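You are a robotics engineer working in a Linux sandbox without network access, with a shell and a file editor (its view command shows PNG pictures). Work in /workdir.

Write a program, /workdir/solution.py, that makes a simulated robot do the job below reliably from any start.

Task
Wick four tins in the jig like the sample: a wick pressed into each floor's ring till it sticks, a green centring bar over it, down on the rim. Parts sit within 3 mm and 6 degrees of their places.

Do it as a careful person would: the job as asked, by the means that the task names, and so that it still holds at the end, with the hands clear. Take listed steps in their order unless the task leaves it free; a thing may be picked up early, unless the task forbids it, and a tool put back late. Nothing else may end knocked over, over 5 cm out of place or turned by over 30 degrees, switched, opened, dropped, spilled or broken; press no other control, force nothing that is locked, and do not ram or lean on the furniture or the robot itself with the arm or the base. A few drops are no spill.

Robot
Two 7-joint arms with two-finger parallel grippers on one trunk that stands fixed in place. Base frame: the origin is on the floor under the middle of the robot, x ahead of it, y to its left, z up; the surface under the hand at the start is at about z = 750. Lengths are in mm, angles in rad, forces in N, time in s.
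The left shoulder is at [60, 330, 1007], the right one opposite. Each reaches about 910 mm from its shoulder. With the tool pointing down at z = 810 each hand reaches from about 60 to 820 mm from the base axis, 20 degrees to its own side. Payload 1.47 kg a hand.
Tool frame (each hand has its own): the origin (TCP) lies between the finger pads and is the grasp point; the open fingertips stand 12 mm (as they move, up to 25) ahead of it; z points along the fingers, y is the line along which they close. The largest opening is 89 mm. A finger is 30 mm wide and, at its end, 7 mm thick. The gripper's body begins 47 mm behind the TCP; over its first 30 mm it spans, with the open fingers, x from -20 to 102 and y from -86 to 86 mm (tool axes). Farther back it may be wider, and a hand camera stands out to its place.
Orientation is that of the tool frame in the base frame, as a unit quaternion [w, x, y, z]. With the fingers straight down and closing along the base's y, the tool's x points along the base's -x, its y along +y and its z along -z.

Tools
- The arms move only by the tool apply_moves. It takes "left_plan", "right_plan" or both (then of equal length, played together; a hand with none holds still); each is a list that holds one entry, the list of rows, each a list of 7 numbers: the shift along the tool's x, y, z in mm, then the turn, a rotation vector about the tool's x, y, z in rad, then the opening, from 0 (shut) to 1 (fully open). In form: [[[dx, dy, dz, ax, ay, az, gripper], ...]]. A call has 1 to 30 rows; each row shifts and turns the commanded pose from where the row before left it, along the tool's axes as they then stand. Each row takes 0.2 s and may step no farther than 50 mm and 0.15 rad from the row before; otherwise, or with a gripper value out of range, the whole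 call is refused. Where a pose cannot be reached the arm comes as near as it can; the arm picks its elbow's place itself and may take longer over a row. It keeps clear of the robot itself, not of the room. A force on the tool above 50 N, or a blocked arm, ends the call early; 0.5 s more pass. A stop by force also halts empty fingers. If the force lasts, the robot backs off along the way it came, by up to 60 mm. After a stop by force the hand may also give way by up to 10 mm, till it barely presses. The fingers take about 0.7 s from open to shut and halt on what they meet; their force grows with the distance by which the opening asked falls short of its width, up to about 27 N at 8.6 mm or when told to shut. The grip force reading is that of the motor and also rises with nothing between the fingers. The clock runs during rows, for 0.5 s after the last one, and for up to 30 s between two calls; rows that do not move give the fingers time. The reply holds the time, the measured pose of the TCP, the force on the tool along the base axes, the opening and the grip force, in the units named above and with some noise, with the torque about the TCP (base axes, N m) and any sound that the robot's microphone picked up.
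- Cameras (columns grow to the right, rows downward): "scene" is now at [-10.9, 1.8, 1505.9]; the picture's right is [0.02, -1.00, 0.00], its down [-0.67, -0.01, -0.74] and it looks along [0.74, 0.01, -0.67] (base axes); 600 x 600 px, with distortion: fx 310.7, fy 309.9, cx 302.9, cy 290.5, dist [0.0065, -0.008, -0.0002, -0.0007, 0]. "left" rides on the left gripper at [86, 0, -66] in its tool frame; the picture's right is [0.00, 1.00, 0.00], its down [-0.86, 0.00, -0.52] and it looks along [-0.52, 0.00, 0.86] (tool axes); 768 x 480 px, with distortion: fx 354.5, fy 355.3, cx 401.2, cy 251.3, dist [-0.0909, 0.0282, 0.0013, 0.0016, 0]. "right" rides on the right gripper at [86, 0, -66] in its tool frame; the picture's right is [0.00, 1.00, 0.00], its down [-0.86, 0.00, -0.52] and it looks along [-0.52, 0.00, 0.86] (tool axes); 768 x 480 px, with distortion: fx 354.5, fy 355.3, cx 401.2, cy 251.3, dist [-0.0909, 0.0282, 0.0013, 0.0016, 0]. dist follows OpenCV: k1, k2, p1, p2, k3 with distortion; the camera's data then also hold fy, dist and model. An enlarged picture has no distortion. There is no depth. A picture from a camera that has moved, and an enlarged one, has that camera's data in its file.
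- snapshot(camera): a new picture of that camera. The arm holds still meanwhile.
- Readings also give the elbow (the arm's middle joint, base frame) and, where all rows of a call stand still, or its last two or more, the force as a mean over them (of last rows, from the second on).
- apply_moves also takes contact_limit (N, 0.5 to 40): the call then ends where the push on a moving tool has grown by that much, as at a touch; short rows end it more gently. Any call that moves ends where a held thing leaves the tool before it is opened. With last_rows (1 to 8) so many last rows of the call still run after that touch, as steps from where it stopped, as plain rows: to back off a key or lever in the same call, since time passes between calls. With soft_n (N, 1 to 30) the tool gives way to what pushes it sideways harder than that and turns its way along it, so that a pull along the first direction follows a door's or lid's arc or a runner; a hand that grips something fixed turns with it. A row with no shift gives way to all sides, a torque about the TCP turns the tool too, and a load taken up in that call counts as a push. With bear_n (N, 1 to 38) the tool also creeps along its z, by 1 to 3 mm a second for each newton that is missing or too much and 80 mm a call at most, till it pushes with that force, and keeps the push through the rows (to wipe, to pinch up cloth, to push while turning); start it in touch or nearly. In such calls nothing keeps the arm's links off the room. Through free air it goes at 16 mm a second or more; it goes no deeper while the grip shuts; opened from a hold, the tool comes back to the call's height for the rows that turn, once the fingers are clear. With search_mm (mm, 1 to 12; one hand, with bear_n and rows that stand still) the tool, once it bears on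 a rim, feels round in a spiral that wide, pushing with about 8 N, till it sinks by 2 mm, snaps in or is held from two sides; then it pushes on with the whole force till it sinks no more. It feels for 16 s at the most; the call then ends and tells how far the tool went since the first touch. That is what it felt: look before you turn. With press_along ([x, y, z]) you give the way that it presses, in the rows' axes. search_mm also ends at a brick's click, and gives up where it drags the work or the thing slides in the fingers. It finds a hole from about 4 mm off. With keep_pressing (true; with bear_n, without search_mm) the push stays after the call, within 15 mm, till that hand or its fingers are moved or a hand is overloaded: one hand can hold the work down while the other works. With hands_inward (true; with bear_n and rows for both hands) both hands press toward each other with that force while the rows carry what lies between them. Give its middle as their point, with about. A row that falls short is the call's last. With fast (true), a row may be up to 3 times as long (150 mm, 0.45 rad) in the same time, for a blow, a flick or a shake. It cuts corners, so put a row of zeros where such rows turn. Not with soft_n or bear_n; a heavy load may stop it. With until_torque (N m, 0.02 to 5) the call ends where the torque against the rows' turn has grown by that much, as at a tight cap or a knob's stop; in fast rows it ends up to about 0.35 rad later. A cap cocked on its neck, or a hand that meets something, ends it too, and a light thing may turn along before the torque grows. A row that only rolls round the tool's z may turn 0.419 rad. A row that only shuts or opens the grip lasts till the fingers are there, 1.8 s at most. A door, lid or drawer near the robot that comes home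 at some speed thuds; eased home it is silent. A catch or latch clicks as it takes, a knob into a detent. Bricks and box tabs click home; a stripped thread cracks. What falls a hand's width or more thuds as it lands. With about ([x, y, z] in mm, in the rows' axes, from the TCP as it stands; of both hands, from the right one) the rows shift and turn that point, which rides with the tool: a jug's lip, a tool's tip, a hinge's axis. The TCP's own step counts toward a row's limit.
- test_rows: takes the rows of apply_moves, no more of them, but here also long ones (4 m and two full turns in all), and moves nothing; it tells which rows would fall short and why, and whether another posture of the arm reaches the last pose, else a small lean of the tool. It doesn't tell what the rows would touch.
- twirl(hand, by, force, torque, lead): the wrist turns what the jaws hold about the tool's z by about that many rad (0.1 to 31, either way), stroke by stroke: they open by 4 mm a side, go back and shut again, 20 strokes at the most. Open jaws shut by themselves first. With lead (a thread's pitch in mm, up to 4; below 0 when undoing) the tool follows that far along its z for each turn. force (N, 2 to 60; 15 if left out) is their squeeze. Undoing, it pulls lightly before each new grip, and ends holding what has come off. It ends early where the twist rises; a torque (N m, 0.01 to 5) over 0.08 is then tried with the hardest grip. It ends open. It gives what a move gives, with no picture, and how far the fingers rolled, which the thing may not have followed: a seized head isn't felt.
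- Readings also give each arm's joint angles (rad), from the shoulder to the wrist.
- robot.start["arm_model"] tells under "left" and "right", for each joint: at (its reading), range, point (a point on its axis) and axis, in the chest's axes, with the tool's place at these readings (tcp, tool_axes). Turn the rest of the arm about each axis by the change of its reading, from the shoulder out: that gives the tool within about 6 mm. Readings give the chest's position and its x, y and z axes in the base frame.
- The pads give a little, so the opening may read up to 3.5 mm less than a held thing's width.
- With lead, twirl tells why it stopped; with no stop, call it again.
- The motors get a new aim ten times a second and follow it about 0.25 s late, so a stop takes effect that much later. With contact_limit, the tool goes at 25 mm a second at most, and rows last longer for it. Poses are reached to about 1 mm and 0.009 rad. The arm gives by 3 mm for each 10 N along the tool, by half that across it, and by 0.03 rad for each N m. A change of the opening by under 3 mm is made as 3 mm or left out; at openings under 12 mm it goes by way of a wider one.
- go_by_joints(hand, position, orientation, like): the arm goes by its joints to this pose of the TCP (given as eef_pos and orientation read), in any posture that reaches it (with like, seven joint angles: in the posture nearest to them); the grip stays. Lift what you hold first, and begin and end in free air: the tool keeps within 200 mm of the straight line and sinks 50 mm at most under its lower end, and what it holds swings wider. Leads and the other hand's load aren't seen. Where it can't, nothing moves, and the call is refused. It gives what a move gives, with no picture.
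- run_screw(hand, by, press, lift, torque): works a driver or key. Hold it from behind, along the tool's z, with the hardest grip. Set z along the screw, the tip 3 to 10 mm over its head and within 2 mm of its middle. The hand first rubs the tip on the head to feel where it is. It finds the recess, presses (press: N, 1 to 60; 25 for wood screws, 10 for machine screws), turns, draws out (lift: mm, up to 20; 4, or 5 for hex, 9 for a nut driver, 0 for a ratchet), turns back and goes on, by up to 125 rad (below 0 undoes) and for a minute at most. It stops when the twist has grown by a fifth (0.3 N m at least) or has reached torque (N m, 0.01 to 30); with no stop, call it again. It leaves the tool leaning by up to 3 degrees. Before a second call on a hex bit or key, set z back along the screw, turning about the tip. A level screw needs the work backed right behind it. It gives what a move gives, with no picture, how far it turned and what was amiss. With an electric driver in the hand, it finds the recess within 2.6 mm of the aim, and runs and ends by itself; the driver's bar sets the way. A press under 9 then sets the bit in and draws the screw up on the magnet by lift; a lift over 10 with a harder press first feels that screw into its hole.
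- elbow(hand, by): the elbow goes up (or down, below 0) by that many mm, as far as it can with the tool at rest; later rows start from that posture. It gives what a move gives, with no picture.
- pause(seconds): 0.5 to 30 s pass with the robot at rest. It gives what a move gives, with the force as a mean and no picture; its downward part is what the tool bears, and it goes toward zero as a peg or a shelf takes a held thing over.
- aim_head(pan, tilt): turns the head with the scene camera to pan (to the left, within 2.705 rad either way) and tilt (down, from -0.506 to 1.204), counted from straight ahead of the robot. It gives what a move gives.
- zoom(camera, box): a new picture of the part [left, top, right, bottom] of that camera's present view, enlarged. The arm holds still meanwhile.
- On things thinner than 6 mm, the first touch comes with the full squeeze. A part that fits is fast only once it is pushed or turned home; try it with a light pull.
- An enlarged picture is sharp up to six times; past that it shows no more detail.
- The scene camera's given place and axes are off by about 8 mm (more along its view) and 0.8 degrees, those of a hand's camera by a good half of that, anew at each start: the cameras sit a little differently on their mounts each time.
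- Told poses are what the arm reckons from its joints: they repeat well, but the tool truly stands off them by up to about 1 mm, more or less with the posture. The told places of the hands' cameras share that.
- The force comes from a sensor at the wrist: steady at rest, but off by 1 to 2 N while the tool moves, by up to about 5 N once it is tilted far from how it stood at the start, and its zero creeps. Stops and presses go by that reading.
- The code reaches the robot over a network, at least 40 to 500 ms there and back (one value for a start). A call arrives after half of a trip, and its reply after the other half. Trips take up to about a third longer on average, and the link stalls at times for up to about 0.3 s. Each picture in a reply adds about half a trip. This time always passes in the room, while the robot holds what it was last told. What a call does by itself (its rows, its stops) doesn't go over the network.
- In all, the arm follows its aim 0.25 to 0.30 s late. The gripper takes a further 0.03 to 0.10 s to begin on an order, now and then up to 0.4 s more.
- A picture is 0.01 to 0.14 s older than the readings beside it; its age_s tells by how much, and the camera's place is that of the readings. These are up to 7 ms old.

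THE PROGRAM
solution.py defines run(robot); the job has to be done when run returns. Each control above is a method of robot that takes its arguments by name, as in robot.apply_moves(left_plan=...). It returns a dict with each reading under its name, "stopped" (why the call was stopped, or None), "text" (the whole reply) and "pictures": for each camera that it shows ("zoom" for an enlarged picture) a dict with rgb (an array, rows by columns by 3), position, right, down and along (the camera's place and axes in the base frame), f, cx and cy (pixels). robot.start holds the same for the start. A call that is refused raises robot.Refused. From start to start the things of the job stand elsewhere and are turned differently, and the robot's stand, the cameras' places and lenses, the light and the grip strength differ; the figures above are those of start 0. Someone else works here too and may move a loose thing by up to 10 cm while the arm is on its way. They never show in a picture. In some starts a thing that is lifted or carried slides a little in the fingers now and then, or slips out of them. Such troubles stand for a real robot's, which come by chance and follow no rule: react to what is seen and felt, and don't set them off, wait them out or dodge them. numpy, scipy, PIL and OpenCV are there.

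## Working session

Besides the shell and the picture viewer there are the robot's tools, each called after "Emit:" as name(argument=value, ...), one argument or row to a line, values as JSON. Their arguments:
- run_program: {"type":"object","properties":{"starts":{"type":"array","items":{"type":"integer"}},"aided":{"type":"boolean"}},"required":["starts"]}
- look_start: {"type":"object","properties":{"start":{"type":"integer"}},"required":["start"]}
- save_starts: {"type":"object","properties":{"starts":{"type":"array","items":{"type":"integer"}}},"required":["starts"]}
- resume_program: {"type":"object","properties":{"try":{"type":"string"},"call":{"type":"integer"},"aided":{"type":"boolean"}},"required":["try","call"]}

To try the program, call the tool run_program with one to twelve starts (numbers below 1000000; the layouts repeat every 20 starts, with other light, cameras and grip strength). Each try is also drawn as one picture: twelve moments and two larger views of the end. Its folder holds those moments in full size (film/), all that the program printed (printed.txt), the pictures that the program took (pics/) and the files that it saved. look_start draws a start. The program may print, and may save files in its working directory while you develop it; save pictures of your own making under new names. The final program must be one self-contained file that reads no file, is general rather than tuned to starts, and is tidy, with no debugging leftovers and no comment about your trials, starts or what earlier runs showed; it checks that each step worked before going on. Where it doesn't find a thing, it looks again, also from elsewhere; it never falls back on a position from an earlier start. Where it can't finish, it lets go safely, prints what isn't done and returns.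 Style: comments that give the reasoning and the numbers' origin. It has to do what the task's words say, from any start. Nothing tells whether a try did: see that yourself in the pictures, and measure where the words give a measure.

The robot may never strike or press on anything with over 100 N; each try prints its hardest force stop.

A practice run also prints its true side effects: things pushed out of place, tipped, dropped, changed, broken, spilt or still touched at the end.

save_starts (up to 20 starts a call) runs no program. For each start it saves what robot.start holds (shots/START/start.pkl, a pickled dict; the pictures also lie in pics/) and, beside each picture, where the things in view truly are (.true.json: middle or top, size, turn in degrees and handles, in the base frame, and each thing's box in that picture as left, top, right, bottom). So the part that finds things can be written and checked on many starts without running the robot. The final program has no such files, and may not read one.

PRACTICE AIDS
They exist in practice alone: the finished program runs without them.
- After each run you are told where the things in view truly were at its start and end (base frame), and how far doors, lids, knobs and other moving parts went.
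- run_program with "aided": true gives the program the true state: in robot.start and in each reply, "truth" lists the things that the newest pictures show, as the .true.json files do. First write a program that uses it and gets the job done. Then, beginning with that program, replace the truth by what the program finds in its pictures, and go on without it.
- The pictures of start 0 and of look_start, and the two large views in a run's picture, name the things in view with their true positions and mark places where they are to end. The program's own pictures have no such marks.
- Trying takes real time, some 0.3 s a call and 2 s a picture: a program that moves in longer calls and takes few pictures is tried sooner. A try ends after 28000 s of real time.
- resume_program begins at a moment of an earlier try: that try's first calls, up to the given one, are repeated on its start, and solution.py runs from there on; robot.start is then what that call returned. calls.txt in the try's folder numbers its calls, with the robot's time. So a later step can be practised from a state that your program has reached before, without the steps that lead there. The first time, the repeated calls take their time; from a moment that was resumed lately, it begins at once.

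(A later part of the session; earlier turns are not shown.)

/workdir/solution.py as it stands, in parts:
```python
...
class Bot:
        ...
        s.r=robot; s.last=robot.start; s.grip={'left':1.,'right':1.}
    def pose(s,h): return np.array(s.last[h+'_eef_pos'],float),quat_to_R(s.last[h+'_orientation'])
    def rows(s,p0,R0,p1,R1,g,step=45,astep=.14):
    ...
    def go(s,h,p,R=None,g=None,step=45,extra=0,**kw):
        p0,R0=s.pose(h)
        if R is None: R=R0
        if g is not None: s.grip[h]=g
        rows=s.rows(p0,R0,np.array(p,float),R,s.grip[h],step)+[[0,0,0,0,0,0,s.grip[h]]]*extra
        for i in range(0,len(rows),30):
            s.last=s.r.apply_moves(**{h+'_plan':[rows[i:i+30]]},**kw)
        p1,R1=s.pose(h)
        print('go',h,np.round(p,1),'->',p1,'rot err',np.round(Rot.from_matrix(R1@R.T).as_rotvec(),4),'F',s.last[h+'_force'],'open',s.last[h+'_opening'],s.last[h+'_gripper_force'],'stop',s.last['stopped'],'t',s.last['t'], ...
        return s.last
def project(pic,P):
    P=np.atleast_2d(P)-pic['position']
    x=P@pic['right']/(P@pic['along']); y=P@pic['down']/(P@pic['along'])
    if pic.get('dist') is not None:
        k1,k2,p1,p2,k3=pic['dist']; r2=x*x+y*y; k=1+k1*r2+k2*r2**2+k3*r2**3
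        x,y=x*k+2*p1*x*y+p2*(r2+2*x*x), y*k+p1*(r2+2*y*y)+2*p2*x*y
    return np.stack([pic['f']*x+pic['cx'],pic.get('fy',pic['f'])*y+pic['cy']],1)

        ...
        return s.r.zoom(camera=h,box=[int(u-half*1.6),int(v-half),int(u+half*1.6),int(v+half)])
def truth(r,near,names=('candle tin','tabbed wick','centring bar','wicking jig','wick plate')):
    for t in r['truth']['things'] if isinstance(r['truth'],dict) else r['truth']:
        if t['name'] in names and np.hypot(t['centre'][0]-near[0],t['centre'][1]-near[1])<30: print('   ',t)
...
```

```bash
mkdir -p /workdir/dev && cd /workdir && cat > dev/a_motion.py <<'E'
import json, time
import numpy as np, cv2
from scipy.spatial.transform import Rotation
UP = np.array([0., 0., 1.])
def rot(v): return Rotation.from_rotvec(v).as_matrix()
def rotvec(R): return Rotation.from_matrix(R).as_rotvec()
def wrap(a, period=2*np.pi): return (a + period/2) % period - period/2
def heading(a): return np.array([np.cos(a), np.sin(a), 0.])
def at(p, z): return np.array([p[0], p[1], z], float)
def attitude(yaw, lean=0.): return rot(yaw*UP) @ np.diag([-1., 1., -1.]) @ rot([0, -lean, 0])
def yaw_lean(R):
    yaw = np.arctan2(-R[0, 1], R[1, 1])
    return yaw, np.arctan2(R[:, 2] @ heading(yaw), -R[2, 2])

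class Arm:
    def __init__(self, robot, side):
        self.robot, self.side = robot, side
        self.sign = 1 if side == 'left' else -1
        self.shoulder = np.array([60., 330.*self.sign, 0.])
        self.grip = 1.
        self.calls = 0
        self.read(robot.start)
        self.aim, self.aim_R, self.trust = self.p, self.R, 1
    def read(self, reply):
        self.reply = reply
        w, x, y, z = reply[self.side + '_orientation']
        self.p = np.array(reply[self.side + '_eef_pos'], float)
        self.R = Rotation.from_quat([x, y, z, w]).as_matrix()
        self.opening = reply[self.side + '_opening']
        self.force = np.array(reply.get(self.side + '_mean force', reply[self.side + '_force']))
        self.joints = reply[self.side + '_joint angles']
    def azimuth(self, p): return np.arctan2(p[1] - self.shoulder[1], p[0] - self.shoulder[0])
    def radius(self, p): return np.hypot(*(p - self.shoulder)[:2])
    def yaw_for(self, p, turn): return self.azimuth(p) + self.sign*turn
    def turn_of(self, p, yaw): return (self.sign*(yaw - self.azimuth(p))) % (2*np.pi)
    def rows(self, poses):
        out, (p0, R0) = [], (self.aim, self.aim_R)
        for p, R in poses:
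            out.append([*map(float, R0.T @ (p - p0)), *map(float, rotvec(R0.T @ R)), float(self.grip)])
            p0, R0 = p, R
        return out
    def play(self, poses, **options):
        for i in range(0, len(poses), 30):
            part, start = poses[i:i + 30], self.aim
            self.read(self.robot.apply_moves(**{self.side + '_plan': [self.rows(part)]}, **options))
            stopped, text = self.reply['stopped'], self.reply['text']
            extra = [l for l in text.split('\n') if not l.startswith(('t:', 'left_', 'right_', 'chest', 'head', 'left joints', 'right joints'))]
            LOG(f"  {self.side[0]} t={self.reply['t']} n={len(part)} aim={np.round(part[-1][0],1)} got={self.p} F={self.force} op={self.opening} J={self.joints} {options} {stopped} {extra}")
            if not stopped and 'out of reach' in text:
                stopped = 'out of reach'
            if stopped and 'line' in stopped:
                way = part[-1][0] - start
                way /= max(np.linalg.norm(way), 1e-9)
                self.aim, self.trust = start + way*((self.p - start) @ way), 1
            elif stopped:
                self.aim, self.aim_R, self.trust = self.p, self.R, 2
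            elif 'bear_n' in options:
                self.aim, self.trust = at(self.aim, self.p[2]), 0
            else:
                self.aim, self.aim_R = part[-1]
                if np.linalg.norm(self.aim - start) > 2:
                    self.trust = min(self.trust + 1, 6)
                    self.aim = self.aim + (self.p - self.aim)/self.trust
            if stopped:
                return stopped
        return None
    def line(self, p, R=None, step=40., rest=0, **options):
        R = self.aim_R if R is None else R
        turn = rotvec(self.aim_R.T @ R)
        n = int(np.ceil(max(np.linalg.norm(p - self.aim)/step, np.linalg.norm(turn)/.14, 1)))
        poses = [(self.aim + (p - self.aim)*k/n, self.aim_R @ rot(turn*k/n)) for k in range(1, n + 1)]
        return self.play(poses + poses[-1:]*rest, **options)
    def arc(self, p, yaw, lean, step=40.):
        yaw0, lean0 = yaw_lean(self.aim_R)
        felt = self.joints[6] + np.pi
        turn0 = felt + wrap(self.turn_of(self.aim, yaw0) - felt)
        a = np.array([self.radius(self.aim), self.azimuth(self.aim), self.aim[2], turn0, lean0])
        b = np.array([self.radius(p), self.azimuth(p), p[2], self.turn_of(p, yaw), lean])
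        d = b - a
        length = np.linalg.norm([d[0], d[1]*max(a[0], b[0]), d[2]])
        n = int(np.ceil(max(length/step, np.hypot(d[1] + self.sign*d[3], d[4])/.13, 1)))
        return [(at(self.shoulder + r*heading(az), z), attitude(az + self.sign*turn, tilt))
                for r, az, z, turn, tilt in (a + d*k/n for k in range(1, n + 1))]
    def swing(self, p, yaw, lean=0., step=40.):
        return self.play(self.arc(p, yaw, lean, step))
    def jaws(self, opening):
        self.grip = opening
        return self.play([(self.aim, self.aim_R)])
    def lean_for(self, p, turn):
        for lean in np.arange(0, .75, .05):
            if self.radius(p) < 700 + 282*np.sin(lean)*np.cos(turn) - 134*(1 - np.cos(lean)):
                return lean
        return None
_log = open('log.txt', 'w')
def LOG(s): _log.write(s + '\n'); _log.flush()
E
cat > dev/a_job.py <<'E'
def project(pic,P):
    P=np.atleast_2d(P)-pic['position']
    x=P@pic['right']/(P@pic['along']); y=P@pic['down']/(P@pic['along'])
    if pic.get('dist') is not None:
        k1,k2,p1,p2,k3=pic['dist']; r2=x*x+y*y; k=1+k1*r2+k2*r2**2+k3*r2**3
        x,y=x*k+2*p1*x*y+p2*(r2+2*x*x), y*k+p1*(r2+2*y*y)+2*p2*x*y
    return np.stack([pic['f']*x+pic['cx'],pic.get('fy',pic['f'])*y+pic['cy']],1)
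class Aided:
    def __init__(s,robot):
        s.r=robot; s.L=Arm(robot,'left'); s.Rt=Arm(robot,'right'); s.meta=open('meta.jsonl','w')
        s.truth=robot.start['truth']; s.cam={}
        for a in (s.L,s.Rt):
            p=robot.start['pictures'][a.side]
            s.cam[a.side]={k:v for k,v in p.items() if k!='rgb'}
            for k in ('right','down','along'): s.cam[a.side][k]=a.R.T@p[k]
            s.cam[a.side]['position']=a.R.T@(p['position']-a.p)
    def note(s,tag,a,r):
        s.truth=r['truth']
        s.meta.write(json.dumps(dict(tag=tag,t=r['t'],side=a.side,p=r[a.side+'_eef_pos'],q=r[a.side+'_orientation'],opening=r[a.side+'_opening'],truth=r['truth']))+'\n'); s.meta.flush()
        LOG('PIC '+tag)
    def snap(s,tag,a):
        r=s.r.snapshot(camera=a.side); s.note(tag,a,r); return r
    def zoom(s,tag,a,P,half):
        u,v=project(s.cam[a.side],a.R.T@(P-a.p))[0]
        u=np.clip(u,half*1.6,768-half*1.6); v=np.clip(v,half,480-half)
        r=s.r.zoom(camera=a.side,box=[int(u-half*1.6),int(v-half),int(u+half*1.6),int(v+half)]); s.note(tag,a,r); return r
    def near(s,name,p,truth=None):
        l=[t for t in (truth or s.truth) if t['name']==name]
        if not l: return None
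        return min(l,key=lambda t:np.hypot(t['centre'][0]-p[0],t['centre'][1]-p[1]))
    def tr(s,name,p,a=None):
        t=s.near(name,p,a.reply['truth'] if a else None); return (t['centre'],t['yaw'],t['tilt']) if t else None
    def find(s,a,name,p,z,pose):
        for k in range(3):
            yaw,lean=pose(p)
            a.swing(at(p,max(z,a.aim[2]))-attitude(yaw,lean)[:,2]*0,yaw,lean); a.line(at(p,z))
            s.snap(name+' hover',a); t=s.near(name,p); q=np.array(t['centre'])
            d=np.hypot(*(q-p)[:2]); p=q
            if d<8: return t
            print('moved',name,round(d))
        return t
    def run(s):
        L,Rt,r=s.L,s.Rt,s.r
        T=s.truth; jig=[t for t in T if t['name']=='wicking jig'][0]
        tins,wicks,bars=[[np.array(t['centre']) for t in T if t['name']==n] for n in('candle tin','tabbed wick','centring bar')]
        park=np.array([230,-560,1080.]); Rt.swing(park,Rt.yaw_for(park,.7))
        for k,(rad,az) in enumerate([(380,.6),(600,.45),(640,-.15),(380,-.25),(650,-.7),(450,-.95)]):
            p=at(L.shoulder+rad*heading(az),1080); L.swing(p,L.yaw_for(p,.5),-.2); s.snap('survey',L)
        J=np.array(jig['centre']); jy=wrap(np.radians(jig['yaw']),np.pi/2)
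        for turn,z,lean in[(.7,900,0),(2.2,880,0),(3.14,900,.4),(4.2,880,0),(3.14,860,0),(1.4,930,-.3)]:
            p=at(J,z); L.swing(p,L.yaw_for(p,turn),lean); s.snap('calib',L)
        pockets=[J+rot(jy*UP)@[i*47.5,j*47.5,0] for i in(1,-1) for j in(1,-1)]
        pockets.sort(key=lambda p:-L.radius(p))
        # tins
        for P in pockets:
            tins.sort(key=lambda t:np.linalg.norm(t-J)); p=tins.pop(0)
            def pose(p):
                o=[q for q in tins]
                def clear(turn):
                    y=attitude(L.yaw_for(p,turn))[:,1]
                    c=min([np.linalg.norm((p+k*50*y-q)[:2])-29 for q in o for k in(1,-1)]+[35])
                    return c-3*abs(turn-.8)
                return L.yaw_for(p,max(np.arange(.6,3.8,.2),key=clear)),0
            L.jaws(1.)
            t=s.find(L,'candle tin',p,860,pose); p=np.array(t['centre'])
            st=L.line(at(p,796),step=20,contact_limit=6); s.snap('tin grasp',L)
            if st or np.linalg.norm(s.near('candle tin',p)['centre']-p)>3: print('tin late move',st,s.tr('candle tin',p),p); return
            L.jaws(0.); z=796+62
            st=L.line(at(p,z),step=25) or L.swing(at(P,z),L.yaw_for(P,.8),step=25) or L.line(at(P,824),step=25)
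            s.snap('tin held',L); t=s.near('candle tin',P)
            if st or t['tilt']>1 or abs(t['centre'][2]+25-L.p[2])>1.2 or np.hypot(*(t['centre']-L.p)[:2])>1.5: print('TIN trouble',st,s.tr('candle tin',P),L.p,L.opening)
            if st: return s.after(L)
            L.line(at(P+L.p-t['centre'],800),step=1.5,contact_limit=4)
            L.jaws(.8); L.line(at(P,870)); s.snap('tin placed',L); LOG(f'tin {P} {s.tr("candle tin",P)}')
        # wicks
        wicks.sort(key=L.radius)
        for P,p in zip(pockets,wicks):
            lean=L.lean_for(p,.3); turn=.3 if lean else .7
            L.grip=.25
            t=s.find(L,'tabbed wick',p,880,lambda p:(L.yaw_for(p,turn),lean)); p=np.array(t['centre'])
            s.zoom('wick hover zoom',L,at(p,790),100)
            st=L.line(at(p,820),step=20,contact_limit=5); L.jaws(0.); z0=L.p[2]
            s.zoom('wick grasp',L,at(p,765),80)
            st=st or L.line(at(p,875),step=25) or L.swing(at(P,875),L.yaw_for(P,turn),lean,step=25)
            s.zoom('wick held',L,at(L.p,L.p[2]-55),80); t=s.near('tabbed wick',P); off=t['centre']-L.p+[0,0,24]
            if st or t['tilt']>1 or np.abs(off).max()>1.6: print('WICK trouble',st,s.tr('tabbed wick',P),L.p,L.opening)
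            if st or t['tilt']>4: return s.after(L)
            s.snap('wick held full',L)
            C=np.array(s.near('candle tin',P)['centre'])
            L.line(at(C,z0+16),step=20); L.line(at(C,z0+8.5),step=2,rest=3); f0=L.force
            for n in (2.5,3.5,4.5):
                L.line(L.aim,rest=7,bear_n=n,press_along=[float(v) for v in L.aim_R.T@-UP]); zp=L.p[2]; f1=L.force
                s.zoom('wick pressed',L,at(C,785),130)
                L.line(at(L.aim,zp+4),step=2); s.zoom('wick lifted',L,at(C,785),130)
                ok=s.near('candle tin',P)['centre'][2]>784.5
                print(f'wick lean {lean:.2f} n {n} dz {zp-z0:.1f} f0 {f0} f1 {f1} ok {ok}')
                if ok: break
                L.line(at(C,zp+13),step=5); L.line(at(C,zp+1.5),step=2)
            L.line(at(L.aim,zp+1),step=1); s.zoom('wick lowered',L,at(C,785),130)
            L.jaws(.15); L.line(at(L.aim,885),step=20); s.snap('wick placed',L); LOG(f'wick {P} {s.tr("tabbed wick",P)} {s.tr("candle tin",P)}')
        # bars
        bars.sort(key=L.radius)
        for P,p in zip(pockets,bars):
            if L.radius(p)>700: print('bar far',p); continue
            def pose(p):
                y=np.radians(s.near('centring bar',p,T)['yaw'])
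                return L.yaw_for(p,.5+(L.turn_of(p,y)-.5)%np.pi),0
            L.grip=.5
            L.swing(at(P+[-20,0,0],900),L.yaw_for(P,2.2),-.2); s.zoom('wick top',L,at(P,810),120)
            L.swing(at(P+[0,0,0],900),L.yaw_for(P,.7),-.2); s.zoom('wick top',L,at(P,810),120)
            W=np.array(s.near('tabbed wick',P)['centre'])
            t=s.find(L,'centring bar',p,880,pose); p=np.array(t['centre']); T=s.truth+T
            L.line(at(p,830),attitude(pose(p)[0])); s.snap('bar hover low',L)
            st=L.line(at(p,781),step=20,contact_limit=5); L.jaws(0.); z0=L.p[2]; s.snap('bar grasp',L); op=L.opening
            st=st or L.line(at(p,880),step=25) or L.swing(at(W,880),jy+np.pi/2,step=25)
            s.snap('bar held',L); t=s.near('centring bar',P); off=t['centre']-L.p+[0,0,23]
            if st or t['tilt']>1 or np.abs(off).max()>1.6: print('BAR trouble',st,s.tr('centring bar',P),L.p,L.opening)
            if st or t['tilt']>4: return s.after(L)
            L.line(at(W,z0+84),step=5,contact_limit=3); s.zoom('bar threaded',L,at(W,835),100)
            st=L.line(at(W,z0+58),step=4,contact_limit=3); st=st or L.line(at(W,z0+44),step=1,contact_limit=3)
            print(f'bar op {op} dz {L.p[2]-z0:.1f} F {L.force}',s.tr('centring bar',P,L),s.tr('tabbed wick',P,L))
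            L.jaws(.3); L.line(at(L.aim,890),step=20); s.snap('bar placed',L)
            print('   ',np.round(P[:2]),s.tr('centring bar',P),s.tr('tabbed wick',P),s.tr('candle tin',P))
        L.line(at(L.aim,950)); print('t',L.reply['t'])
    def after(s,L):
        L.line(at(L.aim,950)); s.snap('after',L)
        p=L.aim; L.swing(p,L.yaw_for(p,2.5)); s.snap('after',L); s.r.snapshot(camera='scene')
def run(robot): Aided(robot).run()
E
cat dev/a_motion.py dev/a_job.py > solution.py; python -c "import ast;ast.parse(open('/workdir/solution.py').read())"
```

```text
(no output)
```

Emit:
run_program(
  starts=[59,10],
  aided=true,
)

```text
start 59: the program crashed; ended at 7 s after 3 calls; force stops 0; side effects: none; picture: runs/016_start59/film.png
truly, at the start (base frame, mm): wicking jig middle [515.0, 140.0, 761.0], turned -90.0 degrees; candle tin middle [331.0, 216.0, 771.0], turned -157.0 degrees; tabbed wick middle [523.0, -27.0, 796.0], turned -89.0 degrees; centring bar middle [369.0, 104.0, 758.0], turned 113.0 degrees; candle tin middle [489.0, 405.0, 771.0], turned -144.0 degrees; tabbed wick middle [524.0, -65.0, 796.0], turned -89.0 degrees; centring bar middle [365.0, -165.0, 758.0], turned 75.0 degrees; candle tin middle [482.0, 306.0, 771.0], turned -73.0 degrees; tabbed wick middle [524.0, -103.0, 796.0], turned -89.0 degrees; centring bar middle [427.0, -119.0, 758.0], turned 73.0 degrees; candle tin middle [393.0, 401.0, 771.0], turned 89.0 degrees; tabbed wick middle [525.0, -141.0, 796.0], turned -89.0 degrees; centring bar middle [404.0, -32.0, 758.0], turned 156.0 degrees; wick plate middle [521.0, -84.0, 754.0], turned -89.0 degrees; sample board middle [735.0, 157.0, 793.0], turned -94.0 degrees; spray button middle [825.0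, 206.0, 854.0], slid to -0.0 (shut 0.0, open 4.0)
truly, at the end (base frame, mm): wicking jig middle [515.0, 140.0, 761.0], turned -90.0 degrees; candle tin middle [331.0, 216.0, 771.0], turned -157.0 degrees; tabbed wick middle [523.0, -27.0, 796.0], turned -89.0 degrees; centring bar middle [369.0, 104.0, 758.0], turned 113.0 degrees; candle tin middle [489.0, 405.0, 771.0], turned -144.0 degrees; tabbed wick middle [524.0, -65.0, 796.0], turned -89.0 degrees; centring bar middle [365.0, -165.0, 758.0], turned 75.0 degrees; candle tin middle [482.0, 306.0, 771.0], turned -73.0 degrees; tabbed wick middle [524.0, -103.0, 796.0], turned -89.0 degrees; centring bar middle [427.0, -119.0, 758.0], turned 73.0 degrees; candle tin middle [393.0, 401.0, 771.0], turned 89.0 degrees; tabbed wick middle [525.0, -141.0, 796.0], turned -89.0 degrees; centring bar middle [404.0, -32.0, 758.0], turned 156.0 degrees
truly, parts that move: spray button slides from 0 (shut) to 4 (open) mm: -0 at the start, -0 to -0 on the way, -0 at the end
Traceback (most recent call last):
  File "solution.py", line 223, in run
    def run(robot): Aided(robot).run()
                    ~~~~~~~~~~~~~~~~^^
  File "solution.py", line 143, in run
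    p=at(L.shoulder+rad*heading(az),1080); L.swing(p,L.yaw_for(p,.5),-.2); s.snap('survey',L)
                                                                           ~~~~~~^^^^^^^^^^^^
  File "solution.py", line 117, in snap
    r=s.r.snapshot(camera=a.side); s.note(tag,a,r); return r
                                   ~~~~~~^^^^^^^^^
  File "solution.py", line 114, in note
    s.meta.write(json.dumps(dict(tag=tag,t=r['t'],side=a.side,p=r[a.side+'_eef_pos'],q=r[a.side+'_orientation'],opening=r[a.side+'_opening'],truth=r['truth']))+'\n'); s.meta.flush()
                                           ~^^^^^
KeyError: 't'

start 10: the program crashed; ended at 7 s after 3 calls; force stops 0; side effects: none; picture: runs/016_start10/film.png
truly, at the start (base frame, mm): wicking jig middle [663.0, 172.0, 761.0], turned -90.0 degrees; candle tin middle [509.0, 311.0, 771.0], turned 92.0 degrees; tabbed wick middle [690.0, -58.0, 796.0], turned -87.0 degrees; centring bar middle [590.0, -11.0, 758.0], turned -54.0 degrees; candle tin middle [637.0, 472.0, 771.0], turned 149.0 degrees; tabbed wick middle [692.0, -96.0, 796.0], turned -87.0 degrees; centring bar middle [531.0, -88.0, 758.0], turned 17.0 degrees; candle tin middle [510.0, 30.0, 771.0], turned 172.0 degrees; tabbed wick middle [693.0, -134.0, 796.0], turned -87.0 degrees; centring bar middle [537.0, -211.0, 758.0], turned 176.0 degrees; candle tin middle [500.0, 187.0, 771.0], turned -25.0 degrees; tabbed wick middle [695.0, -172.0, 796.0], turned -87.0 degrees; centring bar middle [686.0, -259.0, 758.0], turned 16.0 degrees; wick plate middle [690.0, -116.0, 754.0], turned -87.0 degrees
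truly, at the end (base frame, mm): wicking jig middle [663.0, 172.0, 761.0], turned -90.0 degrees; candle tin middle [509.0, 311.0, 771.0], turned 92.0 degrees; tabbed wick middle [690.0, -58.0, 796.0], turned -87.0 degrees; centring bar middle [590.0, -11.0, 758.0], turned -54.0 degrees; candle tin middle [637.0, 472.0, 771.0], turned 149.0 degrees; tabbed wick middle [692.0, -96.0, 796.0], turned -87.0 degrees; centring bar middle [531.0, -88.0, 758.0], turned 17.0 degrees; candle tin middle [510.0, 30.0, 771.0], turned 172.0 degrees; tabbed wick middle [693.0, -134.0, 796.0], turned -87.0 degrees; centring bar middle [537.0, -211.0, 758.0], turned 176.0 degrees; candle tin middle [500.0, 187.0, 771.0], turned -25.0 degrees; tabbed wick middle [695.0, -172.0, 796.0], turned -87.0 degrees; centring bar middle [686.0, -259.0, 758.0], turned 16.0 degrees
Traceback (most recent call last):
  File "solution.py", line 223, in run
    def run(robot): Aided(robot).run()
                    ~~~~~~~~~~~~~~~~^^
  File "solution.py", line 143, in run
    p=at(L.shoulder+rad*heading(az),1080); L.swing(p,L.yaw_for(p,.5),-.2); s.snap('survey',L)
                                                                           ~~~~~~^^^^^^^^^^^^
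  File "solution.py", line 117, in snap
    r=s.r.snapshot(camera=a.side); s.note(tag,a,r); return r
                                   ~~~~~~^^^^^^^^^
  File "solution.py", line 114, in note
    s.meta.write(json.dumps(dict(tag=tag,t=r['t'],side=a.side,p=r[a.side+'_eef_pos'],q=r[a.side+'_orientation'],opening=r[a.side+'_opening'],truth=r['truth']))+'\n'); s.meta.flush()
                                           ~^^^^^
KeyError: 't'
```

```bash
cd /workdir && python - <<'E'
s=open('dev/a_job.py').read()
s=s.replace("t=r['t'],side=a.side,p=r[a.side+'_eef_pos'],q=r[a.side+'_orientation'],opening=r[a.side+'_opening']","t=a.reply['t'],side=a.side,p=a.reply[a.side+'_eef_pos'],q=a.reply[a.side+'_orientation'],opening=a.opening")
s=s.replace("LOG('PIC '+tag)","LOG('PIC '+tag+(' '+str(list(r))+r['text'] if tag=='survey' else ''))")
open('dev/a_job.py','w').write(s)
E
cat dev/a_motion.py dev/a_job.py > solution.py
```

```text
(no output)
```

Emit:
run_program(
  starts=[59],
  aided=true,
)

```text
start 59: the program ran to its end; ended at 398 s after 296 calls; force stops 0; side effects: none; picture: runs/017_start59/film.png
truly, at the start (base frame, mm): wicking jig middle [515.0, 140.0, 761.0], turned -90.0 degrees; candle tin middle [331.0, 216.0, 771.0], turned -157.0 degrees; tabbed wick middle [523.0, -27.0, 796.0], turned -89.0 degrees; centring bar middle [369.0, 104.0, 758.0], turned 113.0 degrees; candle tin middle [489.0, 405.0, 771.0], turned -144.0 degrees; tabbed wick middle [524.0, -65.0, 796.0], turned -89.0 degrees; centring bar middle [365.0, -165.0, 758.0], turned 75.0 degrees; candle tin middle [482.0, 306.0, 771.0], turned -73.0 degrees; tabbed wick middle [524.0, -103.0, 796.0], turned -89.0 degrees; centring bar middle [427.0, -119.0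, 758.0], turned 73.0 degrees; candle tin middle [393.0, 401.0, 771.0], turned 89.0 degrees; tabbed wick middle [525.0, -141.0, 796.0], turned -89.0 degrees; centring bar middle [404.0, -32.0, 758.0], turned 156.0 degrees; wick plate middle [521.0, -84.0, 754.0], turned -89.0 degrees; sample board middle [735.0, 157.0, 793.0], turned -94.0 degrees; spray button middle [825.0, 206.0, 854.0], slid to -0.0 (shut 0.0, open 4.0)
truly, at the end (base frame, mm): wicking jig middle [515.0, 140.0, 761.0], turned -90.0 degrees; candle tin middle [562.0, 186.0, 783.0], turned -150.0 degrees; tabbed wick middle [568.0, 101.0, 793.0], turned 169.0 degrees; centring bar middle [566.0, 104.0, 810.0], turned 89.0 degrees; candle tin middle [467.0, 93.0, 783.0], turned 175.0 degrees; tabbed wick middle [562.0, 186.0, 803.0], turned -63.0 degrees; centring bar middle [467.0, 188.0, 806.0], turned 90.0 degrees; candle tin middle [563.0, 93.0, 783.0], turned -92.0 degrees; tabbed wick middle [467.0, 93.0, 803.0], turned -76.0 degrees; centring bar middle [467.0, 93.0, 806.0], turned 90.0 degrees; candle tin middle [467.0, 187.0, 783.0], turned 58.0 degrees; tabbed wick middle [467.0, 188.0, 803.0], turned -57.0 degrees; centring bar middle [562.0, 186.0, 806.0], turned 90.0 degrees; sample board middle [735.0, 157.0, 793.0], turned -94.0 degrees; wick plate middle [521.0, -84.0, 754.0], turned -89.0 degrees; spray button middle [825.0, 206.0, 854.0], slid to -0.0 (shut 0.0, open 4.0)
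truly, parts that move: spray button slides from 0 (shut) to 4 (open) mm: -0 at the start, -0 to -0 on the way, -0 at the end
TIN trouble None ([563.0, 93.0, 800.0], -95.0, 0) [562.4  91.8 823.3] 58.1
TIN trouble None ([563.0, 189.0, 797.0], -151.0, 0) [562.9 187.6 823.5] 58.1
TIN trouble None ([467.0, 93.0, 796.0], 175.0, 1) [467.2  92.7 824.8] 57.8
wick lean 0.00 n 2.5 dz 6.9 f0 [ 0.09  0.08 -0.21] f1 [-0.03  0.41  1.97] ok False
wick lean 0.00 n 3.5 dz 6.8 f0 [ 0.09  0.08 -0.21] f1 [-0.12  0.36  3.24] ok True
wick lean 0.00 n 2.5 dz 6.5 f0 [ 0.09 -0.05 -0.06] f1 [0.06 0.07 2.15] ok False
wick lean 0.00 n 3.5 dz 6.3 f0 [ 0.09 -0.05 -0.06] f1 [-0.55  0.06  2.89] ok False
wick lean 0.00 n 4.5 dz 6.4 f0 [ 0.09 -0.05 -0.06] f1 [-1.54  0.53  3.93] ok False
wick lean 0.00 n 2.5 dz 6.8 f0 [ 0.11 -0.24 -0.18] f1 [-0.87  0.46  2.28] ok True
wick lean 0.00 n 2.5 dz 6.7 f0 [ 0.08 -0.27  0.02] f1 [ 0.36 -0.15  2.1 ] ok False
wick lean 0.00 n 3.5 dz 6.7 f0 [ 0.08 -0.27  0.02] f1 [-0.13  0.39  3.13] ok False
wick lean 0.00 n 4.5 dz 6.3 f0 [ 0.08 -0.27  0.02] f1 [-0.19 -0.24  4.05] ok False
bar op 17.9 dz 54.4 F [-0.2 -0.1  0.4] ([569.0, 107.0, 812.0], 90.0, 0) ([569.0, 102.0, 794.0], 154.0, 59)
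    [562.  92.] ([566.0, 104.0, 810.0], 89.0, 7) ([568.0, 101.0, 793.0], 168.0, 54) ([563.0, 93.0, 783.0], -92.0, 0)
bar op 17.9 dz 48.0 F [0.  0.  0.6] ([562.0, 186.0, 806.0], 90.0, 0) ([562.0, 186.0, 803.0], -63.0, 0)
    [562. 188.] ([562.0, 186.0, 806.0], 90.0, 0) ([562.0, 186.0, 803.0], -63.0, 0) ([562.0, 186.0, 783.0], -150.0, 0)
BAR trouble None ([467.0, 94.0, 856.0], 90.0, 0) [467.   92.6 880.6] 17.9
bar op 17.9 dz 48.0 F [ 0.  -0.2  0.6] ([467.0, 93.0, 806.0], 90.0, 0) ([467.0, 93.0, 803.0], -76.0, 0)
    [468.  92.] ([467.0, 93.0, 806.0], 90.0, 0) ([467.0, 93.0, 803.0], -76.0, 0) ([467.0, 93.0, 783.0], 175.0, 0)
bar op 17.9 dz 47.8 F [ 0.1 -0.2  0.6] ([467.0, 188.0, 806.0], 90.0, 0) ([467.0, 188.0, 803.0], -57.0, 0)
    [468. 188.] ([467.0, 188.0, 806.0], 90.0, 0) ([467.0, 188.0, 803.0], -57.0, 0) ([467.0, 187.0, 783.0], 58.0, 0)
t 397.9
```

```bash
cd /workdir/runs/017_start59; sed -n 3,5p log.txt | cut -c1-600; grep -n "wick hover zoom" log.txt; awk '/PIC wick hover zoom/{c++} c==2' log.txt | cut -c1-200 | sed 's/J=\[[^]]*\]//' | head -42; python - <<'E'
import json
for i,l in enumerate(open('meta.jsonl')):
    m=json.loads(l)
    if m['tag'].startswith('wick') and m['tag']!='wick top':
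        ts=[(t['name'][-4:],t['centre'],t['tilt']) for t in m['truth'] if t['name'] in('candle tin','tabbed wick') and abs(t['centre'][0]-m['p'][0])<25 and abs(t['centre'][1]-m['p'][1])<25]
        print(i,m['tag'],m['p'],ts)
E
```

```text
PIC survey ['stopped', 'text', 'taken', 'truth', 'pictures']taken
  l t=9.3 n=6 aim=[ 600.3  591.  1080. ] got=[ 591.   589.3 1080.7] F=[ 0.2 -0.1  0. ] op=88.9 J=[-0.374, 0.901, -0.609, 0.377, 0.579, 2.101, -2.749] {} None ['left hand out of reach, approached as far as the arm can: row 6 (row 6: the arm is stretched; short by 9.0 mm and 0.0 rad)']
PIC survey ['stopped', 'text', 'taken', 'truth', 'pictures']taken
93:PIC wick hover zoom
122:PIC wick hover zoom
159:PIC wick hover zoom
182:PIC wick hover zoom
PIC wick hover zoom
  l t=165.9 n=4 aim=[524. -65. 820.] got=[524.2 -65.9 821.1] F=[ 0.2 -0.1 -0.1] op=22.0  {'contact_limit': 5} None []
  l t=167.2 n=1 aim=[524.  -65.2 820.2] got=[524.2 -65.8 820.9] F=[ 0.01 -0.02 -0.06] op=2.3  {} None []
PIC wick grasp
  l t=168.8 n=3 aim=[524. -65. 875.] got=[523.9 -65.2 874.7] F=[ 0.2  0.  -0.4] op=2.3  {} None []
  l t=171.9 n=12 aim=[562.5 187.5 875. ] got=[562.7 187.8 874.3] F=[ 0.2 -0.2 -0.2] op=2.3  {} None []
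PIC wick held
PIC wick held full
  l t=173.8 n=2 aim=[563.  186.  836.9] got=[563.  185.6 836.2] F=[ 0.2  0.1 -0.1] op=2.3  {} None []
  l t=175.9 n=7 aim=[563.  186.  829.4] got=[562.8 185.6 829.1] F=[ 0.09 -0.05 -0.06] op=2.3  {} None []
  l t=178.2 n=8 aim=[563.  185.9 829.4] got=[563.4 185.3 827.4] F=[0.06 0.07 2.15] op=2.3  {'bear_n': 2.5, 'press_along': [0.0, 0.0, 1.0]} None []
PIC wick pressed
  l t=179.6 n=2 aim=[563.  185.9 831.4] got=[563.  185.4 830.2] F=[0.2 0.3 0. ] op=2.3  {} None []
PIC wick lifted
  l t=181.1 n=3 aim=[563.  186.  840.4] got=[562.8 186.7 840.1] F=[-0.1 -0.1 -0.2] op=2.3  {} None []
  l t=183.0 n=6 aim=[563.  186.  828.9] got=[562.9 185.8 828.4] F=[0.4 0.  0. ] op=2.3  {} None []
  l t=185.3 n=8 aim=[563.  185.9 828.7] got=[563.5 185.4 827.2] F=[-0.55  0.06  2.89] op=2.3  {'bear_n': 3.5, 'press_along': [0.0, 0.0, 1.0]} None 
PIC wick pressed
  l t=186.7 n=2 aim=[563.  185.9 831.2] got=[563.5 185.6 828.2] F=[ 0.   0.  -0.2] op=2.3  {} None []
PIC wick lifted
  l t=188.5 n=3 aim=[563.  186.  840.2] got=[562.3 186.6 840.7] F=[ 0.2  0.2 -0.2] op=2.3  {} None []
  l t=190.4 n=6 aim=[563.  186.  828.7] got=[562.8 186.  828.8] F=[ 0.1 -0.2  0. ] op=2.3  {} None []
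  l t=192.7 n=8 aim=[562.9 186.  828.7] got=[563.1 185.7 827.3] F=[-1.54  0.53  3.93] op=2.3  {'bear_n': 4.5, 'press_along': [0.0, 0.0, 1.0]} None 
PIC wick pressed
  l t=194.1 n=2 aim=[562.9 186.  831.3] got=[563.  185.9 828.6] F=[ 0.2  0.1 -0.1] op=2.3  {} None []
PIC wick lifted
  l t=196.4 n=3 aim=[563.  186.  840.3] got=[562.4 186.5 839.7] F=[-0.3  0.  -0.6] op=2.3  {} None []
  l t=198.3 n=6 aim=[563.  186.  828.8] got=[562.4 186.  827.8] F=[0.2 0.  0.2] op=2.3  {} None []
  l t=199.2 n=1 aim=[562.8 186.  828.3] got=[562.6 186.  828.2] F=[0.2 0.  0.2] op=2.3  {} None []
PIC wick lowered
  l t=200.6 n=1 aim=[562.8 186.  828.3] got=[562.9 185.5 828.4] F=[0.14 0.   0.07] op=12.9  {} None []
  l t=201.9 n=3 aim=[562.8 186.  885. ] got=[562.8 185.6 884.7] F=[ 0.2  0.2 -0.1] op=12.9  {} None []
PIC wick placed
wick [562.5 187.5 761. ] ([562.0, 186.0, 803.0], -64.0, 0) ([563.0, 186.0, 783.0], -151.0, 0)
  l t=204.5 n=8 aim=[ 524.  -103.   884.9] got=[ 525.8 -103.7  887. ] F=[0.8 0.3 0.2] op=22.0  {} None []
  l t=205.4 n=1 aim=[ 524. -103.  880.] got=[ 524.5 -102.9  880.7] F=[0.3 0.  0. ] op=22.0  {} None []
PIC tabbed wick hover
29 wick hover zoom [522.9, -26.9, 880.3] [('wick', [523.0, -27.0, 796.0], 0)]
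30 wick grasp [522.9, -26.9, 819.7] [('wick', [523.0, -27.0, 796.0], 0)]
31 wick held [561.9, 92.4, 875.3] [('wick', [562.0, 93.0, 851.0], 0), (' tin', [563.0, 91.0, 783.0], 0)]
32 wick held full [561.9, 92.4, 875.3] [('wick', [562.0, 93.0, 851.0], 0), (' tin', [563.0, 91.0, 783.0], 0)]
33 wick pressed [563.0, 90.8, 826.6] [('wick', [563.0, 91.0, 803.0], 0), (' tin', [563.0, 91.0, 783.0], 0)]
34 wick lifted [562.6, 91.1, 828.7] [('wick', [563.0, 91.0, 805.0], 0), (' tin', [562.0, 92.0, 783.0], 0)]
35 wick pressed [563.7, 90.4, 826.5] [('wick', [564.0, 91.0, 803.0], 0), (' tin', [563.0, 92.0, 783.0], 0)]
36 wick lifted [562.8, 90.9, 828.4] [('wick', [563.0, 91.0, 805.0], 0), (' tin', [562.0, 92.0, 785.0], 0)]
37 wick lowered [563.3, 90.6, 827.2] [('wick', [564.0, 91.0, 804.0], 0), (' tin', [563.0, 92.0, 784.0], 0)]
38 wick placed [563.2, 91.1, 885.9] [('wick', [563.0, 91.0, 803.0], 0), (' tin', [562.0, 92.0, 783.0], 0)]
40 wick hover zoom [524.4, -64.6, 881.2] [('wick', [524.0, -65.0, 796.0], 0)]
41 wick grasp [524.2, -65.8, 820.9] [('wick', [524.0, -66.0, 796.0], 0)]
42 wick held [562.7, 187.8, 874.3] [(' tin', [563.0, 186.0, 783.0], 0), ('wick', [562.0, 188.0, 850.0], 0)]
43 wick held full [562.7, 187.8, 874.3] [(' tin', [563.0, 186.0, 783.0], 0), ('wick', [562.0, 187.0, 850.0], 0)]
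44 wick pressed [563.4, 185.3, 827.4] [(' tin', [563.0, 186.0, 783.0], 0), ('wick', [563.0, 186.0, 803.0], 0)]
45 wick lifted [563.0, 185.4, 830.2] [(' tin', [563.0, 187.0, 783.0], 0), ('wick', [562.0, 186.0, 806.0], 0)]
46 wick pressed [563.5, 185.4, 827.2] [(' tin', [563.0, 186.0, 783.0], 0), ('wick', [563.0, 186.0, 803.0], 0)]
47 wick lifted [563.5, 185.6, 828.2] [(' tin', [563.0, 186.0, 783.0], 0), ('wick', [563.0, 186.0, 804.0], 0)]
48 wick pressed [563.1, 185.7, 827.3] [(' tin', [563.0, 186.0, 783.0], 0), ('wick', [563.0, 186.0, 803.0], 0)]
49 wick lifted [563.0, 185.9, 828.6] [(' tin', [563.0, 186.0, 783.0], 0), ('wick', [562.0, 186.0, 804.0], 0)]
50 wick lowered [562.6, 186.0, 828.2] [(' tin', [563.0, 186.0, 783.0], 0), ('wick', [562.0, 186.0, 804.0], 0)]
51 wick placed [562.8, 185.6, 884.7] [(' tin', [563.0, 186.0, 783.0], 0), ('wick', [562.0, 186.0, 803.0], 0)]
53 wick hover zoom [524.5, -102.9, 880.7] [('wick', [524.0, -103.0, 796.0], 0)]
54 wick grasp [523.8, -103.1, 820.5] [('wick', [524.0, -103.0, 796.0], 0)]
55 wick held [467.4, 92.3, 874.9] [(' tin', [467.0, 93.0, 783.0], 0), ('wick', [468.0, 92.0, 850.0], 0)]
56 wick held full [467.4, 92.3, 874.9] [(' tin', [467.0, 93.0, 783.0], 0), ('wick', [468.0, 92.0, 850.0], 0)]
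57 wick pressed [467.0, 92.3, 827.3] [(' tin', [468.0, 92.0, 783.0], 0), ('wick', [467.0, 93.0, 803.0], 0)]
58 wick lifted [466.7, 92.7, 830.5] [(' tin', [467.0, 92.0, 786.0], 0), ('wick', [467.0, 93.0, 806.0], 0)]
59 wick lowered [466.8, 92.4, 828.0] [(' tin', [467.0, 93.0, 784.0], 0), ('wick', [467.0, 93.0, 804.0], 0)]
60 wick placed [467.1, 92.6, 885.7] [(' tin', [467.0, 93.0, 783.0], 0), ('wick', [467.0, 93.0, 803.0], 0)]
62 wick hover zoom [525.1, -141.4, 881.1] [('wick', [525.0, -141.0, 796.0], 0)]
63 wick grasp [525.3, -141.3, 820.2] [('wick', [525.0, -141.0, 796.0], 0)]
64 wick held [467.8, 187.3, 874.2] [(' tin', [467.0, 188.0, 783.0], 0), ('wick', [467.0, 187.0, 850.0], 0)]
65 wick held full [467.8, 187.3, 874.2] [(' tin', [467.0, 188.0, 783.0], 0), ('wick', [467.0, 187.0, 850.0], 0)]
66 wick pressed [467.3, 186.8, 826.9] [(' tin', [467.0, 187.0, 783.0], 0), ('wick', [467.0, 187.0, 803.0], 0)]
67 wick lifted [467.2, 187.0, 829.6] [(' tin', [467.0, 187.0, 783.0], 0), ('wick', [467.0, 187.0, 806.0], 0)]
68 wick pressed [466.9, 187.5, 826.9] [(' tin', [467.0, 187.0, 783.0], 0), ('wick', [467.0, 188.0, 803.0], 0)]
69 wick lifted [466.7, 187.6, 829.3] [(' tin', [467.0, 187.0, 783.0], 0), ('wick', [466.0, 188.0, 805.0], 0)]
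70 wick pressed [468.1, 188.1, 826.5] [(' tin', [467.0, 187.0, 783.0], 0), ('wick', [467.0, 188.0, 803.0], 0)]
71 wick lifted [467.2, 188.2, 828.3] [(' tin', [467.0, 187.0, 783.0], 0), ('wick', [466.0, 188.0, 804.0], 0)]
72 wick lowered [467.1, 188.1, 828.0] [(' tin', [467.0, 187.0, 783.0], 0), ('wick', [467.0, 188.0, 804.0], 0)]
73 wick placed [466.8, 189.0, 885.2] [(' tin', [467.0, 187.0, 783.0], 0), ('wick', [467.0, 188.0, 803.0], 0)]
```

```bash
cd /workdir && cat > dev/e1.py <<'E'
def run(robot):
    s=Aided(robot); L,Rt=s.L,s.Rt
    T=s.truth
    tins,wicks,bars=[[np.array(t['centre']) for t in T if t['name']==n] for n in('candle tin','tabbed wick','centring bar')]
    park=np.array([230,-560,1080.]); Rt.swing(park,Rt.yaw_for(park,.7))
    wicks.sort(key=L.radius); tins.sort(key=lambda p:-L.radius(p))
    for C,p,rows in zip(tins,wicks,(4,8,16,29)):
        L.grip=.25
        L.swing(at(p,900),L.yaw_for(p,.7)); L.line(at(p,820)); L.jaws(0.); z0=L.p[2]
        L.line(at(p,890)); L.swing(at(C,890),L.yaw_for(C,.7)); L.line(at(C,830)); s.snap('x',L)
        out=[]; stuck=False
        for n in (1,1.5,2,2.5,3,4,5,7,10,15,20):
            C=np.array(s.near('candle tin',C,L.reply['truth'])['centre']) if not stuck else C
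            L.line(at(C,z0+3),step=5); L.line(at(C,z0-3.6),step=2,rest=2)
            L.line(L.aim,rest=rows if not stuck else 8,bear_n=n); f=L.force; zp=L.p[2]
            L.line(at(L.aim,zp+14),step=3)
            stuck=s.near('candle tin',C,L.reply['truth'])['centre'][2]>775
            out.append(f'{n}:{f[2]:.1f}/{np.hypot(*f[:2]):.1f}/{zp-z0:.1f}{"S" if stuck else "-"}')
        print(rows,' '.join(out))
        L.line(at(C,z0-4),step=2); L.jaws(.2); L.line(at(C,900))
E
head -n -1 dev/a_job.py > dev/a_base.py; cat dev/a_motion.py dev/a_base.py dev/e1.py > solution.py
```

```text
(no output)
```

Emit:
run_program(
  starts=[59],
  aided=true,
)

```text
start 59: the program ran to its end; ended at 397 s after 217 calls; force stops 0; side effects: none; picture: runs/018_start59/film.png
truly, at the start (base frame, mm): wicking jig middle [515.0, 140.0, 761.0], turned -90.0 degrees; candle tin middle [331.0, 216.0, 771.0], turned -157.0 degrees; tabbed wick middle [523.0, -27.0, 796.0], turned -89.0 degrees; centring bar middle [369.0, 104.0, 758.0], turned 113.0 degrees; candle tin middle [489.0, 405.0, 771.0], turned -144.0 degrees; tabbed wick middle [524.0, -65.0, 796.0], turned -89.0 degrees; centring bar middle [365.0, -165.0, 758.0], turned 75.0 degrees; candle tin middle [482.0, 306.0, 771.0], turned -73.0 degrees; tabbed wick middle [524.0, -103.0, 796.0], turned -89.0 degrees; centring bar middle [427.0, -119.0, 758.0], turned 73.0 degrees; candle tin middle [393.0, 401.0, 771.0], turned 89.0 degrees; tabbed wick middle [525.0, -141.0, 796.0], turned -89.0 degrees; centring bar middle [404.0, -32.0, 758.0], turned 156.0 degrees; wick plate middle [521.0, -84.0, 754.0], turned -89.0 degrees; sample board middle [735.0, 157.0, 793.0], turned -94.0 degrees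; spray button middle [825.0, 206.0, 854.0], slid to -0.0 (shut 0.0, open 4.0)
truly, at the end (base frame, mm): wicking jig middle [515.0, 140.0, 761.0], turned -90.0 degrees; candle tin middle [324.0, 216.0, 771.0], turned -151.0 degrees; centring bar middle [369.0, 104.0, 758.0], turned 113.0 degrees; candle tin middle [487.0, 405.0, 771.0], turned -146.0 degrees; centring bar middle [365.0, -165.0, 758.0], turned 75.0 degrees; candle tin middle [479.0, 306.0, 771.0], turned -72.0 degrees; tabbed wick middle [392.0, 400.0, 791.0], turned -24.0 degrees; centring bar middle [427.0, -119.0, 758.0], turned 73.0 degrees; candle tin middle [393.0, 400.0, 771.0], turned 95.0 degrees; tabbed wick middle [324.0, 216.0, 791.0], turned -52.0 degrees; centring bar middle [404.0, -32.0, 758.0], turned 156.0 degrees; wick plate middle [521.0, -84.0, 754.0], turned -89.0 degrees; sample board middle [735.0, 157.0, 793.0], turned -94.0 degrees
truly, parts that move: spray button slides from 0 (shut) to 4 (open) mm: -0 at the start, -0 to -0 on the way, -0 at the end
4 1:-0.0/0.3/-5.1- 1.5:1.0/0.2/-5.1- 2:1.1/0.3/-5.5- 2.5:2.4/0.8/-5.3S 3:2.7/0.7/-5.5S 4:3.5/1.0/-5.4S 5:4.1/1.0/-5.3S 7:6.3/1.1/-5.2S 10:9.0/2.6/-5.4- 15:13.1/3.2/-5.5- 20:16.8/4.6/-5.6-
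8 1:0.9/0.1/-5.2- 1.5:1.3/0.2/-5.5S 2:1.6/0.3/-5.6S 2.5:1.9/0.5/-5.3S 3:2.3/0.2/-5.5S 4:3.1/0.5/-5.5S 5:4.4/0.6/-5.5S 7:6.2/1.6/-5.7- 10:9.0/1.5/-5.6S 15:13.7/3.3/-5.4- 20:17.3/4.0/-6.6-
16 1:1.1/0.1/-5.2S 1.5:1.2/0.3/-5.1S 2:1.7/0.5/-5.2S 2.5:2.2/0.7/-5.2S 3:2.6/0.6/-5.4S 4:3.7/1.1/-5.2S 5:4.3/1.0/-5.4S 7:6.5/1.3/-5.1S 10:8.9/2.1/-5.4S 15:13.7/3.2/-5.3S 20:17.4/2.4/-5.4-
29 1:0.9/0.1/-5.1S 1.5:0.8/0.3/-5.3S 2:1.3/0.4/-5.3S 2.5:2.1/0.1/-5.3S 3:2.6/0.8/-5.1S 4:3.6/0.8/-5.2S 5:4.5/1.0/-5.4- 7:7.0/1.7/-5.3- 10:9.9/1.9/-5.4- 15:14.8/3.0/-5.8- 20:19.2/4.0/-6.7-
```

```bash
cd /workdir && cat > dev/e1.py <<'E'
def run(robot):
    s=Aided(robot); L,Rt=s.L,s.Rt
    T=s.truth
    tins,wicks,bars=[[np.array(t['centre']) for t in T if t['name']==n] for n in('candle tin','tabbed wick','centring bar')]
    park=np.array([230,-560,1080.]); Rt.swing(park,Rt.yaw_for(park,.7))
    wicks.sort(key=L.radius); tins.sort(key=lambda p:-L.radius(p))
    pockets=[np.array([515+i*47.5,140+j*47.5,0]) for i in(1,-1) for j in(-1,1)]
    rng=np.random.default_rng(0)
    for P,t,p in zip(pockets,tins,wicks):
        L.grip=1.
        L.swing(at(t,900),L.yaw_for(t,.7)); L.line(at(t,796)); L.jaws(0.); L.line(at(t,890)); L.swing(at(P,890),L.yaw_for(P,.7)); L.line(at(P,822)); L.line(at(P,800),step=1.5,contact_limit=4); L.jaws(.8); L.line(at(P,900))
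        L.grip=.25
        L.swing(at(p,900),L.yaw_for(p,.7)); L.line(at(p,820)); L.jaws(0.); z0=L.p[2]
        R=attitude(L.yaw_for(P,.7))
        L.line(at(p,890)); L.swing(at(P,890),L.yaw_for(P,.7)); L.line(at(P,840)); s.snap('x',L)
        def st(): return s.near('candle tin',P,L.reply['truth'])['centre'][2]>784.5
        out=[]
        conds=[(1.5,25),(1.5,25),(2.5,25),(2.5,25),(1.,25),(1.5,12),(2.5,12),(2.5,6),(4,6),(4,12)]
        for k in [0]+list(rng.permutation(len(conds))):
            n,rows=conds[k]
            L.line(at(P,z0+14),R,step=5); L.line(at(P,z0+8.3),step=2,rest=2)
            L.line(L.aim,rest=rows,bear_n=n); f=L.force; zp=L.p[2]
            L.line(at(L.aim,zp+7),step=1); a=st()
            out.append(f'{n}x{rows}:{f[2]:.1f}/{np.hypot(*f[:2]):.1f}{"S" if a else "-"}')
            if not a:
                L.line(at(P,zp+20),step=5); L.line(at(P,zp+1),step=3); L.line(L.aim,rest=25,bear_n=2)
            for j in range(3):
                L.line(at(P,zp+.5),step=3); L.line(L.aim,rest=4,bear_n=8); L.line(L.aim,R@rot([0,.02*(-1)**j,0]),rest=1); L.line(at(P,zp+7),R,step=3)
                if not st(): break
            else: out.append('(still)')
            L.line(at(P,zp+20),step=5)
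        print(' '.join(out),s.tr('wicking jig',P,L))
        L.line(at(P,z0+8),step=3); L.jaws(.2); L.line(at(P,900))
E
cat dev/a_motion.py dev/a_base.py dev/e1.py > solution.py
```

```text
(no output)
```

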